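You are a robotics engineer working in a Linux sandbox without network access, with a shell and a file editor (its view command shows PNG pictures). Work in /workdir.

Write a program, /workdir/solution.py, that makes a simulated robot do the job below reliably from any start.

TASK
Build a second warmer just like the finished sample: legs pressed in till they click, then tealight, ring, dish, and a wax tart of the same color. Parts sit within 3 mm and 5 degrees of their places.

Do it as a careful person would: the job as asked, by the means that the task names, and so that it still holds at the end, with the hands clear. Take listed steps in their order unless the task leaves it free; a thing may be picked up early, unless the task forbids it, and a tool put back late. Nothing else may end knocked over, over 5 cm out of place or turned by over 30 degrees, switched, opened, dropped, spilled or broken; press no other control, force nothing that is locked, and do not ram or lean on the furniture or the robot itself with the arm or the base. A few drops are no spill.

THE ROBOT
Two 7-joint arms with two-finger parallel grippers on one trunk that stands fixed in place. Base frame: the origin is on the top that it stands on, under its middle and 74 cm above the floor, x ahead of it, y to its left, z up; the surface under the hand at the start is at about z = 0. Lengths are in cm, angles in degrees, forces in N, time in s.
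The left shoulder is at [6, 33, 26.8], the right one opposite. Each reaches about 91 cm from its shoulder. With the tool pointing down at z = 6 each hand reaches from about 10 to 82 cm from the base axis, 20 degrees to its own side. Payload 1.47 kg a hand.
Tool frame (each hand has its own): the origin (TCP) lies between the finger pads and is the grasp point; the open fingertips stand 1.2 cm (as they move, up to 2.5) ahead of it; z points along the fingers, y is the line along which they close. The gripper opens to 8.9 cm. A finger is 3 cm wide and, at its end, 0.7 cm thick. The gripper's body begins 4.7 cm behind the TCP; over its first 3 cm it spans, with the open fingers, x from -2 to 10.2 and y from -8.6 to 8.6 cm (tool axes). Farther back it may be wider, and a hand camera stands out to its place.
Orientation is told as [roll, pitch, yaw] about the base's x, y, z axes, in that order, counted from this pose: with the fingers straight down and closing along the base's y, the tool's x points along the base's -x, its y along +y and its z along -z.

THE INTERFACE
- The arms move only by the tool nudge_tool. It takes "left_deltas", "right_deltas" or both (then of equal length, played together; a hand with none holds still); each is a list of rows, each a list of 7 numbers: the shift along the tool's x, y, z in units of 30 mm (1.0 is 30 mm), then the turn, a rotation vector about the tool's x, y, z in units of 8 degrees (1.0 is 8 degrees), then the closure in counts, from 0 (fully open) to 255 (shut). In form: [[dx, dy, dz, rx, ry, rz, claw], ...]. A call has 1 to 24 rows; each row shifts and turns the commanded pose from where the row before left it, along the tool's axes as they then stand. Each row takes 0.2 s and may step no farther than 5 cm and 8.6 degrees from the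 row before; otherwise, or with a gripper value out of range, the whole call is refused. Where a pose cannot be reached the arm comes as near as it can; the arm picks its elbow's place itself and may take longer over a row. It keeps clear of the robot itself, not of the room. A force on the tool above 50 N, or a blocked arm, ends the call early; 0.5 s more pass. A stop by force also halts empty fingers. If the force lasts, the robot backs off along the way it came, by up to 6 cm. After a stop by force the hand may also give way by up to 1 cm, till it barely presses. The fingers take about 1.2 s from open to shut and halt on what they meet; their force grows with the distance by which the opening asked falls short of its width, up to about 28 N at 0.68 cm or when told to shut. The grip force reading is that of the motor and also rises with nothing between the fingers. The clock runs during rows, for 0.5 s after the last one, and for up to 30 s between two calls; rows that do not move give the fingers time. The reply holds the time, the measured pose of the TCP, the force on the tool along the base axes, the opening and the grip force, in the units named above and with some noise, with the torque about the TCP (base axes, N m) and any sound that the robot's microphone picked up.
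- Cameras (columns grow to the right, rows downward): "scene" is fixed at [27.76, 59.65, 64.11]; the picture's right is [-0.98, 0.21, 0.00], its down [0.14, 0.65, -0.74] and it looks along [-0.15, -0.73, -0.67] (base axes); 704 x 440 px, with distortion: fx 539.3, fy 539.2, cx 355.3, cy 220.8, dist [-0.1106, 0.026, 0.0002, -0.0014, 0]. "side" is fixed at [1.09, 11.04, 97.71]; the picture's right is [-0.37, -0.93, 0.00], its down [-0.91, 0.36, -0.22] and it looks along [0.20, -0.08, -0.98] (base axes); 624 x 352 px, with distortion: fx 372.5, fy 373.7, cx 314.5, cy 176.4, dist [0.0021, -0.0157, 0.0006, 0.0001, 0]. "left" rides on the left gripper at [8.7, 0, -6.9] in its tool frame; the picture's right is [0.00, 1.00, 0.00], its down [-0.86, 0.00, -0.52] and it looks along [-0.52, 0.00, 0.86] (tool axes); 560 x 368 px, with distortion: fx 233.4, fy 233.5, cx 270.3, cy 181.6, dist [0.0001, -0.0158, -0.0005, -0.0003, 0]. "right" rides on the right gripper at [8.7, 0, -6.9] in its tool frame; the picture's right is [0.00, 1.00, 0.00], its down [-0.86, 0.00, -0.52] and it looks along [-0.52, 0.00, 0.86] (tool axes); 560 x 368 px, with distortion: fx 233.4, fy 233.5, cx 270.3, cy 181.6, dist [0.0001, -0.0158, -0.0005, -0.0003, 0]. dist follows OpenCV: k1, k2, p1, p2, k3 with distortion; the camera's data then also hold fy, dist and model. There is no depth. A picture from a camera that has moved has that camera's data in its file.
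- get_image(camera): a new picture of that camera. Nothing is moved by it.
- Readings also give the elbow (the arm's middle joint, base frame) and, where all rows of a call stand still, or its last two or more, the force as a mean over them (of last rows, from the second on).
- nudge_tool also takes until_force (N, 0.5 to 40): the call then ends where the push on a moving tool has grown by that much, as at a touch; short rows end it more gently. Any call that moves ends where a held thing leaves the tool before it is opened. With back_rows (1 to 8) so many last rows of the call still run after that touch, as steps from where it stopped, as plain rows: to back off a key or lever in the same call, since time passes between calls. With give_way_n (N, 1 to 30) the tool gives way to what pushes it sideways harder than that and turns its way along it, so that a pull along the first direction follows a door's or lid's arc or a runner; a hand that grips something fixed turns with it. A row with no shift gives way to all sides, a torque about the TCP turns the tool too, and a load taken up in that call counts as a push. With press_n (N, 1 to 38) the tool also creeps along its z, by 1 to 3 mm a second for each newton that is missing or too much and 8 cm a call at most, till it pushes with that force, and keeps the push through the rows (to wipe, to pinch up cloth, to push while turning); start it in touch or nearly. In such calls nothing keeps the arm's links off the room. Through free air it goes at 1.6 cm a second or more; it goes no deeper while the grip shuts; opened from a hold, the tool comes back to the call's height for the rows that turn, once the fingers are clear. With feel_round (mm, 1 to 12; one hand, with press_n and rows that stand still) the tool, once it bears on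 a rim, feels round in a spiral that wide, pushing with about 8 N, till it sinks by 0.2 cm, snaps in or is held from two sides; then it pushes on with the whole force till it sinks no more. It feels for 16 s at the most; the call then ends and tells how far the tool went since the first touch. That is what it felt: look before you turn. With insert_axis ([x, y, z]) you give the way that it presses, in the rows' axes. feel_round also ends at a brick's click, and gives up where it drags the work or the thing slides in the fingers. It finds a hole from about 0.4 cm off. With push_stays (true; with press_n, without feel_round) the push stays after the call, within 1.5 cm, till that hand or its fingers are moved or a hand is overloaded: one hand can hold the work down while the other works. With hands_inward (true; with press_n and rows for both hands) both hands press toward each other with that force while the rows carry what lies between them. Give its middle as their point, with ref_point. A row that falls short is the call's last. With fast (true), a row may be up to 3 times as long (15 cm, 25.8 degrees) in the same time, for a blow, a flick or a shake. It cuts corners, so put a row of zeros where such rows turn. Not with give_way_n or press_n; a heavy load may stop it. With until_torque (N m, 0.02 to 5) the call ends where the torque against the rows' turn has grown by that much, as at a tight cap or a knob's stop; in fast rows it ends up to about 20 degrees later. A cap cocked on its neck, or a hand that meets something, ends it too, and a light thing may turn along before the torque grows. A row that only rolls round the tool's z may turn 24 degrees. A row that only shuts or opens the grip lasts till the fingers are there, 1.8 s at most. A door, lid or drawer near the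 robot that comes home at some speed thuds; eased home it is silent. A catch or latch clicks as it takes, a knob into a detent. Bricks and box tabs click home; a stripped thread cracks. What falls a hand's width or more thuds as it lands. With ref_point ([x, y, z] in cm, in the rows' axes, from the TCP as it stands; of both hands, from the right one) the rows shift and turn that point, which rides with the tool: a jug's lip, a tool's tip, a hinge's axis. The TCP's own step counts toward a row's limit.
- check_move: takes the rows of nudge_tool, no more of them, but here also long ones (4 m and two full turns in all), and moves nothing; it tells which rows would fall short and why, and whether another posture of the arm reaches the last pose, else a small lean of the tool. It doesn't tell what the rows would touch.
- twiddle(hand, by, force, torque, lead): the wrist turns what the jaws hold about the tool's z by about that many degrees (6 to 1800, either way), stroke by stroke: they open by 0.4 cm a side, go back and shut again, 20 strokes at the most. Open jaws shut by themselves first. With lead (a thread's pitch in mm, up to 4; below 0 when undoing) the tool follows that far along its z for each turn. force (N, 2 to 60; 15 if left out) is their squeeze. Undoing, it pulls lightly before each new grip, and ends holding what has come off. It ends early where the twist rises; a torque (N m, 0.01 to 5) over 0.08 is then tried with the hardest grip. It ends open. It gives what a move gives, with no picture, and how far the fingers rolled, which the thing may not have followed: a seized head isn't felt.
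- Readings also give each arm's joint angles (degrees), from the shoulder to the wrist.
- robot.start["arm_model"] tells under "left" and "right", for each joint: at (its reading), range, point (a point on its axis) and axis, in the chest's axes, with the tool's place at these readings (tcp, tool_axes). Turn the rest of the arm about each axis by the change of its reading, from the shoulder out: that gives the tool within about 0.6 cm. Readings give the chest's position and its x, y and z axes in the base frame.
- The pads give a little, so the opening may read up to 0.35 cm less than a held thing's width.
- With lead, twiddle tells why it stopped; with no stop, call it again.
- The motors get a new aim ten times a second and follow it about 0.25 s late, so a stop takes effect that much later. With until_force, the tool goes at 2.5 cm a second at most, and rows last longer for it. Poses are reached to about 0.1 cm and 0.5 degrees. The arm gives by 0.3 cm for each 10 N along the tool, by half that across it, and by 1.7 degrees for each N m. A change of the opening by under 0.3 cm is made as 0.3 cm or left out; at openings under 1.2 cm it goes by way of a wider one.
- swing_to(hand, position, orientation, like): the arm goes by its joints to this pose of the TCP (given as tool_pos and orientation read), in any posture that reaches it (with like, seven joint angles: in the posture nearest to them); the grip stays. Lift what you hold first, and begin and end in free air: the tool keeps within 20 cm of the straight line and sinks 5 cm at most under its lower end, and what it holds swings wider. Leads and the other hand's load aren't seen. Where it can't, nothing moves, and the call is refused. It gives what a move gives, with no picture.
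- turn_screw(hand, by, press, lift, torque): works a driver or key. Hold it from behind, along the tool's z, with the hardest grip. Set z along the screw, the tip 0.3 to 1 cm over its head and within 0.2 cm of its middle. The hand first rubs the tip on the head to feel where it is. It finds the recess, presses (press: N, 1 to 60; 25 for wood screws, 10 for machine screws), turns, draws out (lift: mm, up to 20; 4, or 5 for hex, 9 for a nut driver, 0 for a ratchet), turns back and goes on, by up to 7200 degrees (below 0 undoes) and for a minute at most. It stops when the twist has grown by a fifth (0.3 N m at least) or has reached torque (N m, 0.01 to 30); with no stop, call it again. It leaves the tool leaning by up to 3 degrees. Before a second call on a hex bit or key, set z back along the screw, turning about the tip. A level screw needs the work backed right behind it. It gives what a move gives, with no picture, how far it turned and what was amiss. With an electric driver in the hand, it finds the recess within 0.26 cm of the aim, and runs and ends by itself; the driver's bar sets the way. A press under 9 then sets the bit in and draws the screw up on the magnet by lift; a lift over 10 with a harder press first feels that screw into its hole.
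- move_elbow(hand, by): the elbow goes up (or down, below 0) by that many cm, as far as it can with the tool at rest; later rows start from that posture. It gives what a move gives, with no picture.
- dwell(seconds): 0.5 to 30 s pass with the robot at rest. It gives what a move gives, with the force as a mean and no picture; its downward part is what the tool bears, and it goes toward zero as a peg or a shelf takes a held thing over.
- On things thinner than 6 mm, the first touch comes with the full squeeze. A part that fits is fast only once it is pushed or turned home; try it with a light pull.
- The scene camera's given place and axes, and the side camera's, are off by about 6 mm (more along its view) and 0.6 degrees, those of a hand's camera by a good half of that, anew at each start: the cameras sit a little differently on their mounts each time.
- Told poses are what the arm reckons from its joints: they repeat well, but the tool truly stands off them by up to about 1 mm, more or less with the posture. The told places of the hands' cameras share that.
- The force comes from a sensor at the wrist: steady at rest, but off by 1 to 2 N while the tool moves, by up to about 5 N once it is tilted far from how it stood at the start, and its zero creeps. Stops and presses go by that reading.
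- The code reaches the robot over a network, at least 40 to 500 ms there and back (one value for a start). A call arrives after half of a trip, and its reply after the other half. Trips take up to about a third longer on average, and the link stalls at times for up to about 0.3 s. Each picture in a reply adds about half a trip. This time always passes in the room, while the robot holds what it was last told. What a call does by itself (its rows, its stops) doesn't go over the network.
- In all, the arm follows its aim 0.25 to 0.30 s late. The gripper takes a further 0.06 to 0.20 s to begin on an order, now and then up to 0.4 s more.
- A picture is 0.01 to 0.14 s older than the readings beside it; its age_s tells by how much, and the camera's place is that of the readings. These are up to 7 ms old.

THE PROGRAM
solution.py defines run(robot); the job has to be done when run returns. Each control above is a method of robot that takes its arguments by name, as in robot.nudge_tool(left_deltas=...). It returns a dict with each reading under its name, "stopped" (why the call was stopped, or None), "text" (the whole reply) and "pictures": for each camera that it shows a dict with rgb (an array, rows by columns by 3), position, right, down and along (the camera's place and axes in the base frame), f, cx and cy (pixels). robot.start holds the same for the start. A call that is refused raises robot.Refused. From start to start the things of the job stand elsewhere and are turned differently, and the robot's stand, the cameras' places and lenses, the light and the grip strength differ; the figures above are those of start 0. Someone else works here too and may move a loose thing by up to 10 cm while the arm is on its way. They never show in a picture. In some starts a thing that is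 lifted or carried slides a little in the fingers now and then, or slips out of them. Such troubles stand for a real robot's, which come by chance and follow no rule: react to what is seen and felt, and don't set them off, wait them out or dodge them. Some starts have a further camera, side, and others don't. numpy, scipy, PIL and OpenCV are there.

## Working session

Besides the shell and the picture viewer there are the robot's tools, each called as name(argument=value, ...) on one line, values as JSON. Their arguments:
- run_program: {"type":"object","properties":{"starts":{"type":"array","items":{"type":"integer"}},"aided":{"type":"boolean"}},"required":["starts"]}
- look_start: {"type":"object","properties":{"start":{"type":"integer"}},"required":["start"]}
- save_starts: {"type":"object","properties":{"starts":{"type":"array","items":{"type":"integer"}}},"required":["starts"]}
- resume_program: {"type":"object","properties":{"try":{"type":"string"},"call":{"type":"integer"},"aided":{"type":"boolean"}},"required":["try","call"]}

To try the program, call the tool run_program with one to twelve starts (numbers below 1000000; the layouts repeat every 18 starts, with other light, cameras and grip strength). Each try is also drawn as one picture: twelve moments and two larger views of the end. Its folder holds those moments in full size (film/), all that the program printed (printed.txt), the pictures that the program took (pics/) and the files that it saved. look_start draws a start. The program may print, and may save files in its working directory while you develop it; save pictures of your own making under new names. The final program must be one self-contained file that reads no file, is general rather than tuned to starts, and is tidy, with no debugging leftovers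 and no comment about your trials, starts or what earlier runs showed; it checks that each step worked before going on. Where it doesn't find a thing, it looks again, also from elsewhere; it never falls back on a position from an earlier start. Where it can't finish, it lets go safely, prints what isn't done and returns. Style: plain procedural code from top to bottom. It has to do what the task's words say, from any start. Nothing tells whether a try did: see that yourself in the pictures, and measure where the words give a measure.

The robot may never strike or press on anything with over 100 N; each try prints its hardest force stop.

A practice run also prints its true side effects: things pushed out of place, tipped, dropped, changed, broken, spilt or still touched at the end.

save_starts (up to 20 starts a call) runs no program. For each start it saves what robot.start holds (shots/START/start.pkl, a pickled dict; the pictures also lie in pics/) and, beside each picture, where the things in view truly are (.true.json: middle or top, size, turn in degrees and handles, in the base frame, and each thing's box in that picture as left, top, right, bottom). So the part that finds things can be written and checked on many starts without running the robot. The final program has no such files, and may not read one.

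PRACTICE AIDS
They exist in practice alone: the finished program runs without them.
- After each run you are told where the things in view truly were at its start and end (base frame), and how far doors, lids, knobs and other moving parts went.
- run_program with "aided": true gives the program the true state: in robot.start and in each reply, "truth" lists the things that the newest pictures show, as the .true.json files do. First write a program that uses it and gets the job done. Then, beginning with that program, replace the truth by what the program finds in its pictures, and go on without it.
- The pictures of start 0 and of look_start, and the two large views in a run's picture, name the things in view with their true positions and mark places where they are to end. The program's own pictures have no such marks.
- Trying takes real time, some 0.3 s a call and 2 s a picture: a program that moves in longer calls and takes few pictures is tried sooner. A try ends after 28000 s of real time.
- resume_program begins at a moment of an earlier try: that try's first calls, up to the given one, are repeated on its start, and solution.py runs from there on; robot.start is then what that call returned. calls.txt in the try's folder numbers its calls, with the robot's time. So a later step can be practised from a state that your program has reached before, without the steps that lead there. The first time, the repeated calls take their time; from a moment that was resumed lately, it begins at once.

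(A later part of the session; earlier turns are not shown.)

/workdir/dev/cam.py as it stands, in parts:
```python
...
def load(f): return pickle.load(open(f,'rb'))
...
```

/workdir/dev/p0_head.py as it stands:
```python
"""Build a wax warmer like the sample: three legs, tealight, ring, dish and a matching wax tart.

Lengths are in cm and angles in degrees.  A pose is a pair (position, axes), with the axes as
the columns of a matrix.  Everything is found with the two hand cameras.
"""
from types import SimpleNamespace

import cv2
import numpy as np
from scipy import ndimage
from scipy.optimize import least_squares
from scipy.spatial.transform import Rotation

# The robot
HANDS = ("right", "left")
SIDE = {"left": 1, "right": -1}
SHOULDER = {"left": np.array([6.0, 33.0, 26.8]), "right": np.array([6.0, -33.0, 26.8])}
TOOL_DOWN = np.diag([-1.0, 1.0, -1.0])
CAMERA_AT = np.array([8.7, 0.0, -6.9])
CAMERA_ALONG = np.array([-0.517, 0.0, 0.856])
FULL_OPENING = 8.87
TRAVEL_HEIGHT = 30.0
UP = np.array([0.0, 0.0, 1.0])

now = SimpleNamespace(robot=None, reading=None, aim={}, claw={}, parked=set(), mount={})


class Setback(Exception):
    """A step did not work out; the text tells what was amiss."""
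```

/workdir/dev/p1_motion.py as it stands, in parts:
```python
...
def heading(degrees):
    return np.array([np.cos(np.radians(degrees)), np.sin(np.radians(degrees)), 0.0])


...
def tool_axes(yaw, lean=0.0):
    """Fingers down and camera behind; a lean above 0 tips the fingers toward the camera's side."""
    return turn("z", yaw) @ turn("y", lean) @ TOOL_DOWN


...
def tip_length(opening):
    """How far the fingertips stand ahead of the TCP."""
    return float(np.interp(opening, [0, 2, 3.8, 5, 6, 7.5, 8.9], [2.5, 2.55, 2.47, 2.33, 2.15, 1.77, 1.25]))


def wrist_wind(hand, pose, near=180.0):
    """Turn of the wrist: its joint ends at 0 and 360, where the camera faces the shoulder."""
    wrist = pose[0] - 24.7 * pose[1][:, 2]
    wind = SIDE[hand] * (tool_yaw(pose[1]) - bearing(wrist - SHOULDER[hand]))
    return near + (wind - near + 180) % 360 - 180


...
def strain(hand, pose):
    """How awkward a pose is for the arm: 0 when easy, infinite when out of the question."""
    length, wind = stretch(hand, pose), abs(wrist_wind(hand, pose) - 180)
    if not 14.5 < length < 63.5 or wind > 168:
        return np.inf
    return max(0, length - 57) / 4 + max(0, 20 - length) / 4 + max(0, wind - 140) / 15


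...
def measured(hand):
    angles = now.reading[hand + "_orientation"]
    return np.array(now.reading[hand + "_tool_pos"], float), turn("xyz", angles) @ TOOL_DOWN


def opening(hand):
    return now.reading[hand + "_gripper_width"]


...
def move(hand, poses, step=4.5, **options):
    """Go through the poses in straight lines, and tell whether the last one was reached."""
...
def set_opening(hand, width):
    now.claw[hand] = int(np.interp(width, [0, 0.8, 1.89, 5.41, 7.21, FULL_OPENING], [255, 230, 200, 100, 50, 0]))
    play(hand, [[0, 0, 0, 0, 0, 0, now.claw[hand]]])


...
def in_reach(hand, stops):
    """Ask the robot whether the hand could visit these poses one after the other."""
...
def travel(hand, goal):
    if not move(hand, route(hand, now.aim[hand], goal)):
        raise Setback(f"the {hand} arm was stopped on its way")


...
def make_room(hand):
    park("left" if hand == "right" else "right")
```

View /workdir/pics/v.png

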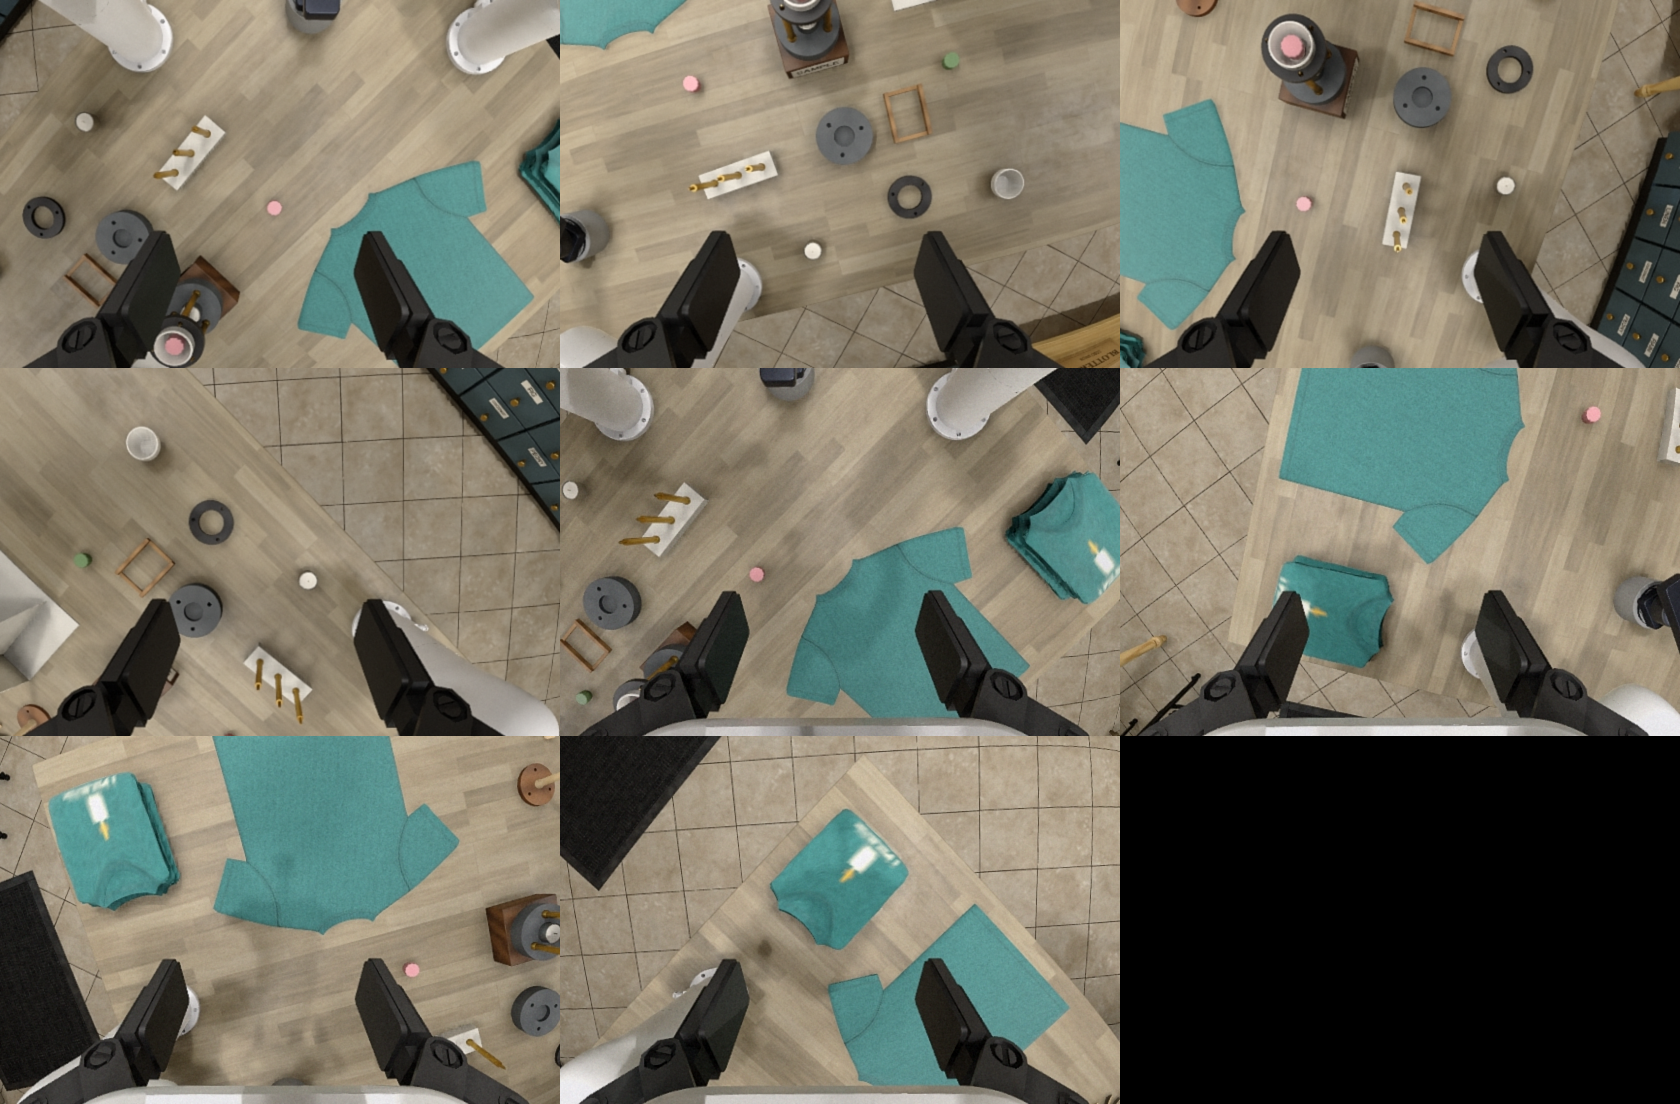

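```bash
cd /workdir; python3 - <<'E'
import pickle,numpy as np
from scipy.spatial.transform import Rotation as Rot
for s in range(0,18,2):
    d=pickle.load(open(f'shots/{s}/start.pkl','rb'))
    for h in ('right',):
        p=d['pictures'][h]; R=Rot.from_euler('xyz',d[h+'_orientation'],degrees=True).as_matrix()@np.diag([-1.,1,-1])
        print(s,h,np.round(R.T@(p['position']-d[h+'_tool_pos']),2),np.round(R.T@p['along'],3),p['f'],p['cx'],p['cy'],p['rgb'].shape,p['dist'],p['model'],d['arm_model'][h]['point'][0])
E
cat > dev/t_collect.py <<'E'
import pickle
SURVEY=[(34,8,0),(36,40,150),(34,24,210),(30,50,270)]
def gripper_points(width):
    half, tip = width / 2, tip_length(width)
    points = [(x, half + y, z) for x in (-1.6, 0, 1.6) for y, z in ((0, tip), (0.7, tip), (1.4, tip - 1.3), (2, -1.5))]
    points += [(x, y, -4.7) for x in (-2, 0.4, 2.8) for y in (0, 1.8, 3.6, 5.3)]
    points += [(0, min(half + 5.1, 8.6), -4.5), (0, half + 3.5, -3), (-5.6, 1.6, -8), (5.5, 0, -10)]
    points += [(7.7, 1.4, -7.3), (10, 1.4, -6.3), (11.2, 1.4, -8.2)]
    points += [(x, y, z) for x, y in ((-5, 0), (-3.5, 5.5), (3.5, 5.5), (5, 0)) for z in (-12, -19, -27)]
    points = np.array(points, float)
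    return np.vstack([points, points * [1, -1, 1]])
def clearance(pose,width,obs):
    P=pose[0]+gripper_points(width)@pose[1].T
    return np.maximum(np.hypot(P[:,None,0]-obs[:,0],P[:,None,1]-obs[:,1])-obs[:,2],P[:,None,2]-obs[:,3]).min()
def run(robot):
    now.robot,now.reading=robot,robot.start
    for h in HANDS: now.aim[h]=measured(h); now.claw[h]=0
    out=[]; T={}
    def snap(h,tag):
        r=robot.get_image(camera=h); p=dict(r['pictures'][h]); p['rgb']=np.array(p['rgb']); p['hand']=h; p['truth']=r.get('truth'); p['tag']=tag; p['tool']=measured(h); p['opening']=opening(h); out.append(p)
        for t in p['truth']:
            if 'size' in t: T[t['name']+(str(t['centre']) if 'brass' in t['name'] else '')]=t
    for h in HANDS:
        move(h,[(np.r_[now.aim[h][0][:2],36.],now.aim[h][1])])
    for h in HANDS:
        make_room(h)
        for x,y,yaw in SURVEY:
            travel(h,(np.array([x,y*SIDE[h],38.]),tool_axes(yaw*SIDE[h],25))); snap(h,'survey')
    obs=[]
    for n,t in T.items():
        if n=='leaflet':
            for a in np.linspace(-16,16,5): obs.append([*(np.array(t['centre'])+heading(t['yaw'])*a)[:2],9,27])
        elif t['size'][0]<20: obs.append([*t['centre'][:2],max(t['size'][:2])/2,t['foot_top_z'][1]])
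    obs=np.array(obs)
    def view(hands,target,dist,wind,tag,width):
        C=[]
        for h in hands:
            for yaw in range(0,360,15):
                for lean in (0,15,30,-15):
                  for d in (dist,dist+5):
                    R=tool_axes(yaw,lean); pose=(np.array(target)-R@(CAMERA_AT+CAMERA_ALONG*d),R)
                    c=strain(h,pose)+abs(lean)/15+(d-dist)/4+abs(wrist_wind(h,pose)-wind)/30
                    if c<9 and clearance(pose,width,obs)>2: C.append((c,h,pose))
        for c,h,pose in sorted(C,key=lambda c:c[0])[:8]:
            if in_reach(h,[pose]):
                if abs(opening(h)-width)>0.3: set_opening(h,width)
                travel(h,pose); snap(h,tag); return h
        print('no view',hands,tag,wind)
    B=np.r_[T['warmer base']['centre'][:2],2.4]
    for h in ('left','right'):
        for wind,d in ((50,17),(135,24),(225,17),(310,24)): view([h],B,d,wind,'base',8.87)
    leg=[t for n,t in T.items() if 'brass' in n][1]
    for tag,t,z,w in (('leg',leg,6,3),('tealight',T['tall tealight'],1.6,5.2),('ring',T['warmer ring'],1,4.2),('dish',T['warmer dish'],2.6,7.5),('tart',T['pink wax tart'],1.7,4.5)):
        h=view(HANDS,np.r_[t['centre'][:2],z],24,130,tag,w)
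        if h: view([h],np.r_[t['centre'][:2],z],17,230,tag,w)
    view(HANDS,np.r_[T['sample warmer']['centre'][:2],15],22,80,'sample',8.87)
    print(now.reading['t'])
    pickle.dump(out,open('data.pkl','wb'))
E
cat dev/p0_head.py dev/p1_motion.py dev/t_collect.py > solution.py
```

```text
0 right [ 8.66 -0.03 -6.92] [-0.517  0.     0.856] 233.4 270.3 181.6 (368, 560, 3) [ 0.0001 -0.0158 -0.0005 -0.0003  0.    ] radial [6.0, -33.0, 0.0]
2 right [ 8.71  0.03 -6.96] [-0.518  0.001  0.856] 233.4 270.3 181.6 (368, 560, 3) [ 0.0001 -0.0158 -0.0005 -0.0003  0.    ] radial [6.0, -33.0, 0.0]
4 right [ 8.72  0.01 -6.96] [-0.517  0.     0.856] 233.4 270.3 181.6 (368, 560, 3) [ 0.0001 -0.0158 -0.0005 -0.0003  0.    ] radial [6.0, -33.0, 0.0]
6 right [ 8.6   0.04 -6.98] [-0.516 -0.001  0.856] 233.4 270.3 181.6 (368, 560, 3) [ 0.0001 -0.0158 -0.0005 -0.0003  0.    ] radial [6.0, -33.0, 0.0]
8 right [ 8.62 -0.05 -6.95] [-0.518  0.001  0.855] 233.4 270.3 181.6 (368, 560, 3) [ 0.0001 -0.0158 -0.0005 -0.0003  0.    ] radial [6.0, -33.0, 0.0]
10 right [ 8.62 -0.03 -6.97] [-0.518 -0.002  0.855] 233.4 270.3 181.6 (368, 560, 3) [ 0.0001 -0.0158 -0.0005 -0.0003  0.    ] radial [6.0, -33.0, 0.0]
12 right [ 8.71  0.   -6.94] [-0.518 -0.     0.855] 233.4 270.3 181.6 (368, 560, 3) [ 0.0001 -0.0158 -0.0005 -0.0003  0.    ] radial [6.0, -33.0, 0.0]
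14 right [ 8.75  0.   -6.96] [-0.516 -0.001  0.856] 233.4 270.3 181.6 (368, 560, 3) [ 0.0001 -0.0158 -0.0005 -0.0003  0.    ] radial [6.0, -33.0, 0.0]
16 right [ 8.73  0.03 -6.94] [-0.516 -0.     0.856] 233.4 270.3 181.6 (368, 560, 3) [ 0.0001 -0.0158 -0.0005 -0.0003  0.    ] radial [6.0, -33.0, 0.0]
```

run_program(starts=[0,1,2,3,4,5,6,7,8], aided=true)

```text
start 0: the program ran to its end; ended at 207 s after 106 calls; force stops 0; side effects: none; picture: runs/011_start0/film.png
truly, at the start (base frame, cm): warmer base middle [24.7, -0.1, 1.2], turned -92.0 degrees; tall tealight middle [10.3, 1.0, 1.1], turned -114.0 degrees; warmer ring middle [31.0, -15.9, 0.4], turned 140.0 degrees; warmer dish middle [19.8, -37.2, 1.3], turned -32.0 degrees; pink wax tart middle [18.0, 19.6, 0.9], turned -168.0 degrees; brass leg middle [42.2, 18.3, 5.9], turned -115.0 degrees; brass leg middle [40.2, 13.8, 5.9], turned -115.0 degrees; brass leg middle [38.1, 9.3, 5.9], turned -115.0 degrees; sample warmer middle [40.0, -2.0, 7.7], turned -90.0 degrees; leg block middle [40.2, 13.8, 1.0], turned -115.0 degrees; ring rest middle [21.5, -17.0, 0.5], turned -90.0 degrees; green wax tart middle [29.0, -27.0, 0.9], turned -90.0 degrees; carousel turntable middle [68.0, -12.0, 10.3], turned 90.0 degrees; leaflet middle [50.6, -40.0, 13.3], turned 90.0 degrees
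truly, at the end (base frame, cm): warmer base middle [24.7, -0.1, 1.2], turned -92.0 degrees; tall tealight middle [10.3, 1.0, 1.1], turned -114.0 degrees; warmer ring middle [31.0, -15.9, 0.4], turned 140.0 degrees; warmer dish middle [19.8, -37.2, 1.3], turned -32.0 degrees; pink wax tart middle [18.0, 19.6, 0.9], turned -168.0 degrees; brass leg middle [42.2, 18.3, 5.9], turned -115.0 degrees; brass leg middle [40.2, 13.8, 5.9], turned -115.0 degrees; brass leg middle [38.1, 9.3, 5.9], turned -115.0 degrees; sample warmer middle [40.0, -2.0, 7.7], turned -90.0 degrees; leg block middle [40.2, 13.8, 1.0], turned -115.0 degrees; ring rest middle [21.5, -17.0, 0.5], turned -90.0 degrees; green wax tart middle [29.0, -27.0, 0.9], turned -90.0 degrees; carousel turntable middle [68.0, -12.0, 10.3], turned 90.0 degrees; leaflet middle [50.6, -40.0, 13.3], turned 90.0 degrees
207.0

start 1: the program ran to its end; ended at 180 s after 101 calls; force stops 0; side effects: none; picture: runs/011_start1/film.png
truly, at the start (base frame, cm): warmer base middle [18.3, 2.1, 1.2], turned -124.0 degrees; tall tealight middle [32.1, 29.4, 1.1], turned -25.0 degrees; warmer ring middle [18.7, -15.7, 1.4], turned 92.0 degrees; warmer dish middle [21.6, -31.1, 1.3], turned -26.0 degrees; pink wax tart middle [11.8, 22.4, 0.9], turned 76.0 degrees; brass leg middle [40.3, 18.3, 5.9], turned -115.0 degrees; brass leg middle [38.2, 13.8, 5.9], turned -115.0 degrees; brass leg middle [36.0, 9.3, 5.9], turned -115.0 degrees; sample warmer middle [45.0, -2.0, 7.7], turned -90.0 degrees; carousel turntable middle [73.0, -12.0, 10.3], turned 90.0 degrees; leg block middle [38.2, 13.8, 1.0], turned -115.0 degrees; leaflet middle [55.6, -40.0, 13.3], turned 90.0 degrees; green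 wax tart middle [34.0, -27.0, 0.9], turned -90.0 degrees; teal party t-shirt middle [76.4, 33.0, 0.2], its own corners (two of the hem, then the upper outer ends) [[99.5, 49.7, 0.2], [99.5, 16.4, 0.2], [64.9, 7.8, 0.3], [64.9, 58.2, 0.3]], the middle of its top edge [56.1, 33.0, 0.2], 100% lying open
truly, at the end (base frame, cm): warmer base middle [18.3, 2.1, 1.2], turned -124.0 degrees; tall tealight middle [32.1, 29.4, 1.1], turned -25.0 degrees; warmer ring middle [18.7, -15.7, 1.4], turned 92.0 degrees; warmer dish middle [21.6, -31.1, 1.3], turned -26.0 degrees; pink wax tart middle [11.8, 22.4, 0.9], turned 76.0 degrees; brass leg middle [40.3, 18.3, 5.9], turned -115.0 degrees; brass leg middle [38.2, 13.8, 5.9], turned -115.0 degrees; brass leg middle [36.0, 9.3, 5.9], turned -115.0 degrees; sample warmer middle [45.0, -2.0, 7.7], turned -90.0 degrees; leg block middle [38.2, 13.8, 1.0], turned -115.0 degrees; green wax tart middle [34.0, -27.0, 0.9], turned -90.0 degrees; ring rest middle [21.3, -16.6, 0.5], turned -90.0 degrees; carousel turntable middle [73.0, -12.0, 10.3], turned 90.0 degrees; leaflet middle [55.6, -40.0, 13.3], turned 90.0 degrees
no view ('right', 'left') tart 130
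180.2

start 2: the program ran to its end; ended at 213 s after 103 calls; force stops 0; side effects: none; picture: runs/011_start2/film.png
truly, at the start (base frame, cm): warmer base middle [16.4, 3.3, 1.2], turned -58.0 degrees; tall tealight middle [22.6, 36.2, 1.1], turned 14.0 degrees; warmer ring middle [37.1, -13.1, 0.4], turned -82.0 degrees; warmer dish middle [8.4, -15.3, 1.3], turned 156.0 degrees; pink wax tart middle [29.3, 20.9, 0.9], turned -52.0 degrees; brass leg middle [40.9, 23.6, 5.9], turned -87.0 degrees; brass leg middle [41.1, 18.6, 5.9], turned -87.0 degrees; brass leg middle [41.4, 13.6, 5.9], turned -87.0 degrees; leg block middle [41.1, 18.6, 1.0], turned -87.0 degrees; sample warmer middle [45.0, 3.0, 7.7], turned -90.0 degrees; green wax tart middle [34.0, -22.0, 0.9], turned -90.0 degrees; ring rest middle [26.5, -12.0, 0.5], turned -90.0 degrees; teal party t-shirt middle [76.4, 38.0, 0.2], its own corners (two of the hem, then the upper outer ends) [[99.5, 54.7, 0.2], [99.5, 21.4, 0.2], [64.9, 12.8, 0.3], [64.9, 63.2, 0.3]], the middle of its top edge [56.1, 38.0, 0.2], 100% lying open; leaflet middle [55.6, -35.0, 13.3], turned 90.0 degrees; carousel turntable middle [73.0, -7.0, 10.3], turned 90.0 degrees
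truly, at the end (base frame, cm): warmer base middle [16.4, 3.3, 1.2], turned -58.0 degrees; tall tealight middle [22.6, 36.2, 1.1], turned 14.0 degrees; warmer ring middle [37.1, -13.1, 0.4], turned -82.0 degrees; warmer dish middle [8.4, -15.3, 1.3], turned 156.0 degrees; pink wax tart middle [29.3, 20.9, 0.9], turned -52.0 degrees; brass leg middle [40.9, 23.6, 5.9], turned -87.0 degrees; brass leg middle [41.1, 18.6, 5.9], turned -87.0 degrees; brass leg middle [41.4, 13.6, 5.9], turned -87.0 degrees; sample warmer middle [45.0, 3.0, 7.7], turned -90.0 degrees; leg block middle [41.1, 18.6, 1.0], turned -87.0 degrees; ring rest middle [26.5, -12.0, 0.5], turned -90.0 degrees; green wax tart middle [34.0, -22.0, 0.9], turned -90.0 degrees; carousel turntable middle [73.0, -7.0, 10.3], turned 90.0 degrees
212.5

start 3: the program ran to its end; ended at 189 s after 104 calls; force stops 0; side effects: none; picture: runs/011_start3/film.png
truly, at the start (base frame, cm): warmer base middle [27.5, -9.9, 1.2], turned -90.0 degrees; tall tealight middle [12.2, -13.5, 1.1], turned 13.0 degrees; warmer ring middle [35.2, -26.4, 1.4], turned -135.0 degrees; warmer dish middle [6.5, -22.6, 1.3], turned -130.0 degrees; pink wax tart middle [20.5, 1.0, 0.9], turned -171.0 degrees; brass leg middle [37.5, 15.5, 5.9], turned -98.0 degrees; brass leg middle [36.8, 10.6, 5.9], turned -98.0 degrees; brass leg middle [36.1, 5.6, 5.9], turned -98.0 degrees; leaflet middle [55.6, -50.0, 13.3], turned 90.0 degrees; leg block middle [36.8, 10.6, 1.0], turned -98.0 degrees; carousel turntable middle [73.0, -22.0, 10.3], turned 90.0 degrees; sample warmer middle [45.0, -12.0, 7.7], turned -90.0 degrees; green wax tart middle [34.0, -37.0, 0.9], turned -90.0 degrees; ring rest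 middle [30.6, -26.0, 0.5], turned -108.0 degrees; carousel base middle [81.0, -50.0, 0.9], turned 90.0 degrees; fan wheel middle [89.0, -28.5, 1.4], turned 90.0 degrees
truly, at the end (base frame, cm): warmer base middle [27.5, -9.9, 1.2], turned -90.0 degrees; tall tealight middle [9.9, -4.2, 1.1], turned 18.0 degrees; warmer ring middle [35.2, -26.4, 1.4], turned -135.0 degrees; warmer dish middle [6.5, -22.6, 1.3], turned -130.0 degrees; pink wax tart middle [20.5, 1.0, 0.9], turned -171.0 degrees; brass leg middle [37.5, 15.5, 5.9], turned -98.0 degrees; brass leg middle [36.8, 10.6, 5.9], turned -98.0 degrees; brass leg middle [36.1, 5.6, 5.9], turned -98.0 degrees; sample warmer middle [45.0, -12.0, 7.7], turned -90.0 degrees; ring rest middle [30.6, -26.0, 0.5], turned -108.0 degrees; leg block middle [36.8, 10.6, 1.0], turned -98.0 degrees; green wax tart middle [34.0, -37.0, 0.9], turned -90.0 degrees; carousel turntable middle [73.0, -22.0, 10.3], turned 90.0 degrees; leaflet middle [55.6, -50.0, 13.3], turned 90.0 degrees
no view ('right', 'left') dish 130
188.9

start 4: the program ran to its end; ended at 204 s after 106 calls; force stops 0; side effects: none; picture: runs/011_start4/film.png
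truly, at the start (base frame, cm): warmer base middle [45.2, -37.7, 1.2], turned -5.0 degrees; tall tealight middle [22.0, -43.9, 1.1], turned -139.0 degrees; warmer ring middle [41.5, -55.6, 0.4], turned 140.0 degrees; warmer dish middle [53.6, -70.4, 1.3], turned 140.0 degrees; pink wax tart middle [39.1, -6.9, 0.9], turned 101.0 degrees; brass leg middle [24.3, -20.1, 5.9], turned -41.0 degrees; brass leg middle [28.1, -23.3, 5.9], turned -41.0 degrees; brass leg middle [31.9, -26.6, 5.9], turned -41.0 degrees; leg block middle [28.1, -23.3, 1.0], turned -41.0 degrees; sample warmer middle [58.0, -22.6, 7.7], turned -45.0 degrees; ring rest middle [55.5, -46.3, 0.5], turned -45.0 degrees; teal party t-shirt middle [55.4, 24.3, 0.2], its own corners (two of the hem, then the upper outer ends) [[60.0, 52.5, 0.2], [83.6, 28.9, 0.2], [65.1, -1.7, 0.3], [29.5, 34.0, 0.3]], the middle of its top edge [41.1, 10.0, 0.2], 100% lying open
truly, at the end (base frame, cm): warmer base middle [45.2, -37.7, 1.2], turned -5.0 degrees; tall tealight middle [22.0, -43.9, 1.1], turned -139.0 degrees; warmer ring middle [41.5, -55.6, 0.4], turned 140.0 degrees; warmer dish middle [53.6, -70.4, 1.3], turned 140.0 degrees; pink wax tart middle [39.1, -6.9, 0.9], turned 101.0 degrees; brass leg middle [24.3, -20.1, 5.9], turned -41.0 degrees; brass leg middle [28.1, -23.3, 5.9], turned -41.0 degrees; brass leg middle [31.9, -26.6, 5.9], turned -41.0 degrees; sample warmer middle [58.0, -22.6, 7.7], turned -45.0 degrees; ring rest middle [55.5, -46.3, 0.5], turned -45.0 degrees; carousel turntable middle [84.9, -9.9, 10.3], turned 135.0 degrees; leg block middle [28.1, -23.3, 1.0], turned -41.0 degrees; green wax tart middle [67.9, -48.1, 0.9], turned -45.0 degrees
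203.5

start 5: the program ran to its end; ended at 204 s after 109 calls; force stops 0; side effects: none; picture: runs/011_start5/film.png
truly, at the start (base frame, cm): warmer base middle [34.3, -32.7, 1.2], turned -53.0 degrees; tall tealight middle [15.3, -0.1, 1.1], turned 92.0 degrees; warmer ring middle [54.3, -61.9, 0.4], turned 153.0 degrees; warmer dish middle [41.7, -49.6, 1.3], turned 112.0 degrees; pink wax tart middle [17.8, -26.1, 0.9], turned 37.0 degrees; brass leg middle [22.9, -4.8, 5.9], turned -36.0 degrees; brass leg middle [26.9, -7.8, 5.9], turned -36.0 degrees; brass leg middle [31.0, -10.7, 5.9], turned -36.0 degrees; sample warmer middle [50.9, -15.6, 7.7], turned -45.0 degrees; leg block middle [26.9, -7.8, 1.0], turned -36.0 degrees; ring rest middle [48.4, -39.3, 0.5], turned -45.0 degrees; carousel turntable middle [77.8, -2.8, 10.3], turned 135.0 degrees; green wax tart middle [60.8, -41.0, 0.9], turned -45.0 degrees
truly, at the end (base frame, cm): warmer base middle [34.3, -32.7, 1.2], turned -53.0 degrees; tall tealight middle [15.3, -0.1, 1.1], turned 92.0 degrees; warmer ring middle [54.3, -61.9, 0.4], turned 153.0 degrees; warmer dish middle [41.7, -49.6, 1.3], turned 112.0 degrees; pink wax tart middle [17.8, -26.1, 0.9], turned 37.0 degrees; brass leg middle [22.9, -4.8, 5.9], turned -36.0 degrees; brass leg middle [26.9, -7.8, 5.9], turned -36.0 degrees; brass leg middle [31.0, -10.7, 5.9], turned -36.0 degrees; sample warmer middle [50.9, -15.6, 7.7], turned -45.0 degrees; leg block middle [26.9, -7.8, 1.0], turned -36.0 degrees; ring rest middle [48.4, -39.3, 0.5], turned -45.0 degrees; carousel turntable middle [77.8, -2.8, 10.3], turned 135.0 degrees; green wax tart middle [60.8, -41.0, 0.9], turned -45.0 degrees
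204.0

start 6: the program ran to its end; ended at 227 s after 111 calls; force stops 0; side effects: none; picture: runs/011_start6/film.png
truly, at the start (base frame, cm): warmer base middle [16.9, -6.2, 1.2], turned 153.0 degrees; tall tealight middle [12.7, 17.7, 1.1], turned 4.0 degrees; warmer ring middle [27.9, -23.1, 1.4], turned 174.0 degrees; warmer dish middle [31.5, -46.9, 1.3], turned 176.0 degrees; pink wax tart middle [19.8, 20.6, 0.9], turned 132.0 degrees; brass leg middle [31.5, 14.1, 5.9], turned -59.0 degrees; brass leg middle [34.0, 9.8, 5.9], turned -59.0 degrees; brass leg middle [36.6, 5.5, 5.9], turned -59.0 degrees; sample warmer middle [45.0, -7.0, 7.7], turned -90.0 degrees; leg block middle [34.0, 9.8, 1.0], turned -59.0 degrees; green wax tart middle [34.0, -32.0, 0.9], turned -90.0 degrees; ring rest middle [23.3, -24.2, 0.5], turned -86.0 degrees; leaflet middle [55.6, -45.0, 13.3], turned 90.0 degrees
truly, at the end (base frame, cm): warmer base middle [16.9, -6.2, 1.2], turned 153.0 degrees; tall tealight middle [12.7, 17.7, 1.1], turned 4.0 degrees; warmer ring middle [27.9, -23.1, 1.4], turned 174.0 degrees; warmer dish middle [31.5, -46.9, 1.3], turned 176.0 degrees; pink wax tart middle [19.8, 20.6, 0.9], turned 132.0 degrees; brass leg middle [31.5, 14.1, 5.9], turned -59.0 degrees; brass leg middle [34.0, 9.8, 5.9], turned -59.0 degrees; brass leg middle [36.6, 5.5, 5.9], turned -59.0 degrees; sample warmer middle [45.0, -7.0, 7.7], turned -90.0 degrees; leg block middle [34.0, 9.8, 1.0], turned -59.0 degrees; green wax tart middle [34.0, -32.0, 0.9], turned -90.0 degrees; ring rest middle [23.3, -24.2, 0.5], turned -86.0 degrees; carousel turntable middle [73.0, -17.0, 10.3], turned 90.0 degrees; leaflet middle [55.6,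 -45.0, 13.3], turned 90.0 degrees
226.8

start 7: the program ran to its end; ended at 197 s after 107 calls; force stops 0; side effects: none; picture: runs/011_start7/film.png
truly, at the start (base frame, cm): warmer base middle [30.2, -13.8, 1.2], turned -88.0 degrees; tall tealight middle [9.3, 9.0, 1.1], turned -33.0 degrees; warmer ring middle [35.5, -32.8, 1.4], turned 84.0 degrees; warmer dish middle [25.9, -47.6, 1.3], turned -96.0 degrees; pink wax tart middle [41.3, -6.2, 0.9], turned -91.0 degrees; brass leg middle [31.1, 10.6, 5.9], turned -94.0 degrees; brass leg middle [30.8, 5.6, 5.9], turned -94.0 degrees; brass leg middle [30.4, 0.6, 5.9], turned -94.0 degrees; sample warmer middle [45.0, -17.0, 7.7], turned -90.0 degrees; ring rest middle [31.6, -31.0, 0.5], turned -106.0 degrees; leg block middle [30.8, 5.6, 1.0], turned -94.0 degrees; green wax tart middle [34.0, -42.0, 0.9], turned -90.0 degrees; leaflet middle [55.6, -55.0, 13.3], turned 90.0 degrees
truly, at the end (base frame, cm): warmer base middle [30.2, -13.8, 1.2], turned -88.0 degrees; tall tealight middle [9.3, 9.0, 1.1], turned -33.0 degrees; warmer ring middle [35.5, -32.8, 1.4], turned 84.0 degrees; warmer dish middle [25.9, -47.6, 1.3], turned -96.0 degrees; pink wax tart middle [41.3, -6.2, 0.9], turned -91.0 degrees; brass leg middle [31.1, 10.6, 5.9], turned -94.0 degrees; brass leg middle [30.8, 5.6, 5.9], turned -94.0 degrees; brass leg middle [30.4, 0.6, 5.9], turned -94.0 degrees; sample warmer middle [45.0, -17.0, 7.7], turned -90.0 degrees; ring rest middle [31.6, -31.0, 0.5], turned -106.0 degrees; leg block middle [30.8, 5.6, 1.0], turned -94.0 degrees; green wax tart middle [34.0, -42.0, 0.9], turned -90.0 degrees; carousel turntable middle [73.0, -27.0, 10.3], turned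 90.0 degrees
196.7

start 8: the program ran to its end; ended at 204 s after 107 calls; force stops 0; side effects: none; picture: runs/011_start8/film.png
truly, at the start (base frame, cm): warmer base middle [16.5, -3.7, 1.2], turned -40.0 degrees; tall tealight middle [13.8, 11.5, 1.1], turned -139.0 degrees; warmer ring middle [27.1, -21.0, 1.4], turned 50.0 degrees; warmer dish middle [10.5, -19.3, 1.3], turned 126.0 degrees; pink wax tart middle [31.4, 26.8, 0.9], turned -143.0 degrees; brass leg middle [44.5, 15.8, 5.9], turned -102.0 degrees; brass leg middle [43.4, 10.9, 5.9], turned -102.0 degrees; brass leg middle [42.4, 6.0, 5.9], turned -102.0 degrees; sample warmer middle [45.0, -7.0, 7.7], turned -90.0 degrees; leg block middle [43.4, 10.9, 1.0], turned -102.0 degrees; green wax tart middle [34.0, -32.0, 0.9], turned -90.0 degrees; ring rest middle [26.5, -22.0, 0.5], turned -90.0 degrees; leaflet middle [55.6, -45.0, 13.3], turned 90.0 degrees; carousel turntable middle [73.0, -17.0, 10.3], turned 90.0 degrees; teal party t-shirt middle [76.4, 28.0, 0.2], its own corners (two of the hem, then the upper outer ends) [[99.5, 44.7, 0.2], [99.5, 11.4, 0.2], [64.9, 2.8, 0.3], [64.9, 53.2, 0.3]], the middle of its top edge [56.1, 28.0, 0.2], 100% lying open
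truly, at the end (base frame, cm): warmer base middle [16.5, -3.7, 1.2], turned -40.0 degrees; tall tealight middle [13.8, 11.5, 1.1], turned -139.0 degrees; warmer ring middle [27.1, -21.0, 1.4], turned 50.0 degrees; warmer dish middle [10.5, -19.3, 1.3], turned 126.0 degrees; pink wax tart middle [31.4, 26.8, 0.9], turned -143.0 degrees; brass leg middle [44.5, 15.8, 5.9], turned -102.0 degrees; brass leg middle [43.4, 10.9, 5.9], turned -102.0 degrees; brass leg middle [42.4, 6.0, 5.9], turned -102.0 degrees; sample warmer middle [45.0, -7.0, 7.7], turned -90.0 degrees; leg block middle [43.4, 10.9, 1.0], turned -102.0 degrees; ring rest middle [26.5, -22.0, 0.5], turned -90.0 degrees; green wax tart middle [34.0, -32.0, 0.9], turned -90.0 degrees; carousel turntable middle [73.0, -17.0, 10.3], turned 90.0 degrees; leaflet middle [55.6, -45.0, 13.3], turned 90.0 degrees
203.5
```

```bash
cd /workdir; ls; ls dev runs; cat dev/p0_head.py; cat dev/p1_motion.py
```

```text
dev
pics
runs
shots
solution.py
start0
tr.py
dev:
base0.py
cam.py
mont.py
p0_head.py
p1_motion.py
t_collect.py
t_survey.py

runs:
002_start0
003_start0
004_start0
005_start0
006_start0
007_start0
008_start0
009_start0
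010_start1
010_start4
011_start0
011_start1
011_start2
011_start3
011_start4
011_start5
011_start6
011_start7
011_start8
"""Build a wax warmer like the sample: three legs, tealight, ring, dish and a matching wax tart.

Lengths are in cm and angles in degrees.  A pose is a pair (position, axes), with the axes as
the columns of a matrix.  Everything is found with the two hand cameras.
"""
from types import SimpleNamespace

import cv2
import numpy as np
from scipy import ndimage
from scipy.optimize import least_squares
from scipy.spatial.transform import Rotation

# The robot
HANDS = ("right", "left")
SIDE = {"left": 1, "right": -1}
SHOULDER = {"left": np.array([6.0, 33.0, 26.8]), "right": np.array([6.0, -33.0, 26.8])}
TOOL_DOWN = np.diag([-1.0, 1.0, -1.0])
CAMERA_AT = np.array([8.7, 0.0, -6.9])
CAMERA_ALONG = np.array([-0.517, 0.0, 0.856])
FULL_OPENING = 8.87
TRAVEL_HEIGHT = 30.0
UP = np.array([0.0, 0.0, 1.0])

now = SimpleNamespace(robot=None, reading=None, aim={}, claw={}, parked=set(), mount={})


class Setback(Exception):
    """A step did not work out; the text tells what was amiss."""


# ---------------------------------------------------------------- poses

def turn(axis, degrees):
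    return Rotation.from_euler(axis, degrees, degrees=True).as_matrix()


def spin(vector):
    return Rotation.from_rotvec(vector).as_matrix()


def spin_between(first, second):
    """Rotation vector, in the first axes, that leads to the second."""
    return Rotation.from_matrix(first.T @ second).as_rotvec()


def bearing(vector):
    return float(np.degrees(np.arctan2(vector[1], vector[0])))


def heading(degrees):
    return np.array([np.cos(np.radians(degrees)), np.sin(np.radians(degrees)), 0.0])


def gap(first, second):
    """Distance between two points, seen from above."""
    return float(np.hypot(first[0] - second[0], first[1] - second[1]))


def chain(outer, inner):
    return outer[0] + outer[1] @ inner[0], outer[1] @ inner[1]


def inverse(pose):
    return -pose[1].T @ pose[0], pose[1].T


def raised(pose, height):
    return pose[0] + height * UP, pose[1]


def tool_axes(yaw, lean=0.0):
    """Fingers down and camera behind; a lean above 0 tips the fingers toward the camera's side."""
    return turn("z", yaw) @ turn("y", lean) @ TOOL_DOWN


def tool_yaw(axes):
    return bearing(axes[:, 1]) - 90


def tip_length(opening):
    """How far the fingertips stand ahead of the TCP."""
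    return float(np.interp(opening, [0, 2, 3.8, 5, 6, 7.5, 8.9], [2.5, 2.55, 2.47, 2.33, 2.15, 1.77, 1.25]))


def wrist_wind(hand, pose, near=180.0):
    """Turn of the wrist: its joint ends at 0 and 360, where the camera faces the shoulder."""
    wrist = pose[0] - 24.7 * pose[1][:, 2]
    wind = SIDE[hand] * (tool_yaw(pose[1]) - bearing(wrist - SHOULDER[hand]))
    return near + (wind - near + 180) % 360 - 180


def stretch(hand, pose):
    """Distance from the shoulder to the wrist joint."""
    wrist = pose[0] - 24.7 * pose[1][:, 2]
    return float(np.hypot(gap(wrist, SHOULDER[hand]) - 7.6, wrist[2] - SHOULDER[hand][2]))


def strain(hand, pose):
    """How awkward a pose is for the arm: 0 when easy, infinite when out of the question."""
    length, wind = stretch(hand, pose), abs(wrist_wind(hand, pose) - 180)
    if not 14.5 < length < 63.5 or wind > 168:
        return np.inf
    return max(0, length - 57) / 4 + max(0, 20 - length) / 4 + max(0, wind - 140) / 15


# ---------------------------------------------------------------- moving

def measured(hand):
    angles = now.reading[hand + "_orientation"]
    return np.array(now.reading[hand + "_tool_pos"], float), turn("xyz", angles) @ TOOL_DOWN


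def opening(hand):
    return now.reading[hand + "_gripper_width"]


def rows_through(hand, poses, step, swing):
    """Rows that lead from the hand's aim through the poses, each within step and swing."""
    rows, (position, axes) = [], now.aim[hand]
    for next_position, next_axes in poses:
        shift, twist = next_position - position, spin_between(axes, next_axes)
        count = int(max(np.linalg.norm(shift) / step, np.degrees(np.linalg.norm(twist)) / swing)) + 1
        for _ in range(count):
            row = np.r_[axes.T @ shift / count / 3, np.degrees(twist) / count / 8]
            rows.append([float(value) for value in row] + [now.claw[hand]])
            axes = axes @ spin(twist / count)
        position, axes = next_position, next_axes
    return rows


def play(hand, rows, **options):
    now.parked.discard(hand)
    now.reading = now.robot.nudge_tool(**{hand + "_deltas": rows}, **options)
    return now.reading


def move(hand, poses, step=4.5, **options):
    """Go through the poses in straight lines, and tell whether the last one was reached."""
    rows = rows_through(hand, poses, step, 8.0)
    for first in range(0, len(rows), 24):
        if play(hand, rows[first:first + 24], **options)["stopped"]:
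            break
    goal, (position, axes) = poses[-1], measured(hand)
    twist = spin_between(goal[1], axes)
    arrived = (not now.reading["stopped"] and np.linalg.norm(position - goal[0]) < 0.5
               and np.linalg.norm(twist) < np.radians(3))
    # The joints settle a little off their aim each time, so the aim follows the readings only slowly.
    trust = 0.35 if arrived and np.linalg.norm(position - goal[0]) < 0.2 else 1.0
    now.aim[hand] = goal[0] + trust * (position - goal[0]), goal[1] @ spin(trust * twist)
    return arrived


def set_opening(hand, width):
    now.claw[hand] = int(np.interp(width, [0, 0.8, 1.89, 5.41, 7.21, FULL_OPENING], [255, 230, 200, 100, 50, 0]))
    play(hand, [[0, 0, 0, 0, 0, 0, now.claw[hand]]])


def route(hand, start, goal):
    """Poses that lead up, across in front of the robot, and down to the goal."""
    near = now.reading[hand + "_joint angles"][6] + 180 if start is now.aim[hand] else 180
    winds = wrist_wind(hand, start, near), wrist_wind(hand, goal)
    if gap(start[0], goal[0]) < 3 and abs(winds[1] - winds[0]) < 15:
        return [goal]
    yaws = tool_yaw(start[1]), tool_yaw(goal[1])
    bearings = [bearing(pose[0] - 24.7 * pose[1][:, 2] - SHOULDER[hand]) for pose in (start, goal)]
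    sweep = bearings[1] - bearings[0] + SIDE[hand] * (winds[1] - winds[0])
    leans = turn("z", -yaws[0]) @ start[1], turn("z", -yaws[1]) @ goal[1]
    count = int(np.clip(max(gap(start[0], goal[0]) / 15, abs(sweep) / 70), 0, 4)) + 1
    poses = []
    for share in np.linspace(0, 1, count + 1):
        position = start[0] + share * (goal[0] - start[0])
        if 0 < share < 1 and abs(position[1]) < 52:
            position[0] = max(position[0], 27.0)
        lean = leans[0] @ spin(share * spin_between(*leans))
        axes = turn("z", yaws[0] + share * sweep) @ lean
        lowest, position[2] = position[2], max(position[2], TRAVEL_HEIGHT)
        while stretch(hand, (position, axes)) > 62.5 and position[2] > max(lowest, 18) + 1:
            position[2] -= 1
        poses.append((position, axes))
    return poses + [goal]


def in_reach(hand, stops):
    """Ask the robot whether the hand could visit these poses one after the other."""
    make_room(hand)
    poses, start = [], now.aim[hand]
    for stop in stops:
        poses += route(hand, start, stop)
        start = stop
    try:
        answer = now.robot.check_move(**{hand + "_deltas": rows_through(hand, poses, 200.0, 170.0)})
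    except now.robot.Refused:
        return False
    return "fall short" not in answer["text"]


def travel(hand, goal):
    if not move(hand, route(hand, now.aim[hand], goal)):
        raise Setback(f"the {hand} arm was stopped on its way")


def park(hand):
    if hand not in now.parked:
        side = SIDE[hand]
        travel(hand, (np.array([20.0, 62.0 * side, 32.0]), tool_axes(230 * side)))
        now.reading = now.robot.move_elbow(hand=hand, by=20)
        now.aim[hand] = measured(hand)
        now.parked.add(hand)


def make_room(hand):
    park("left" if hand == "right" else "right")
```

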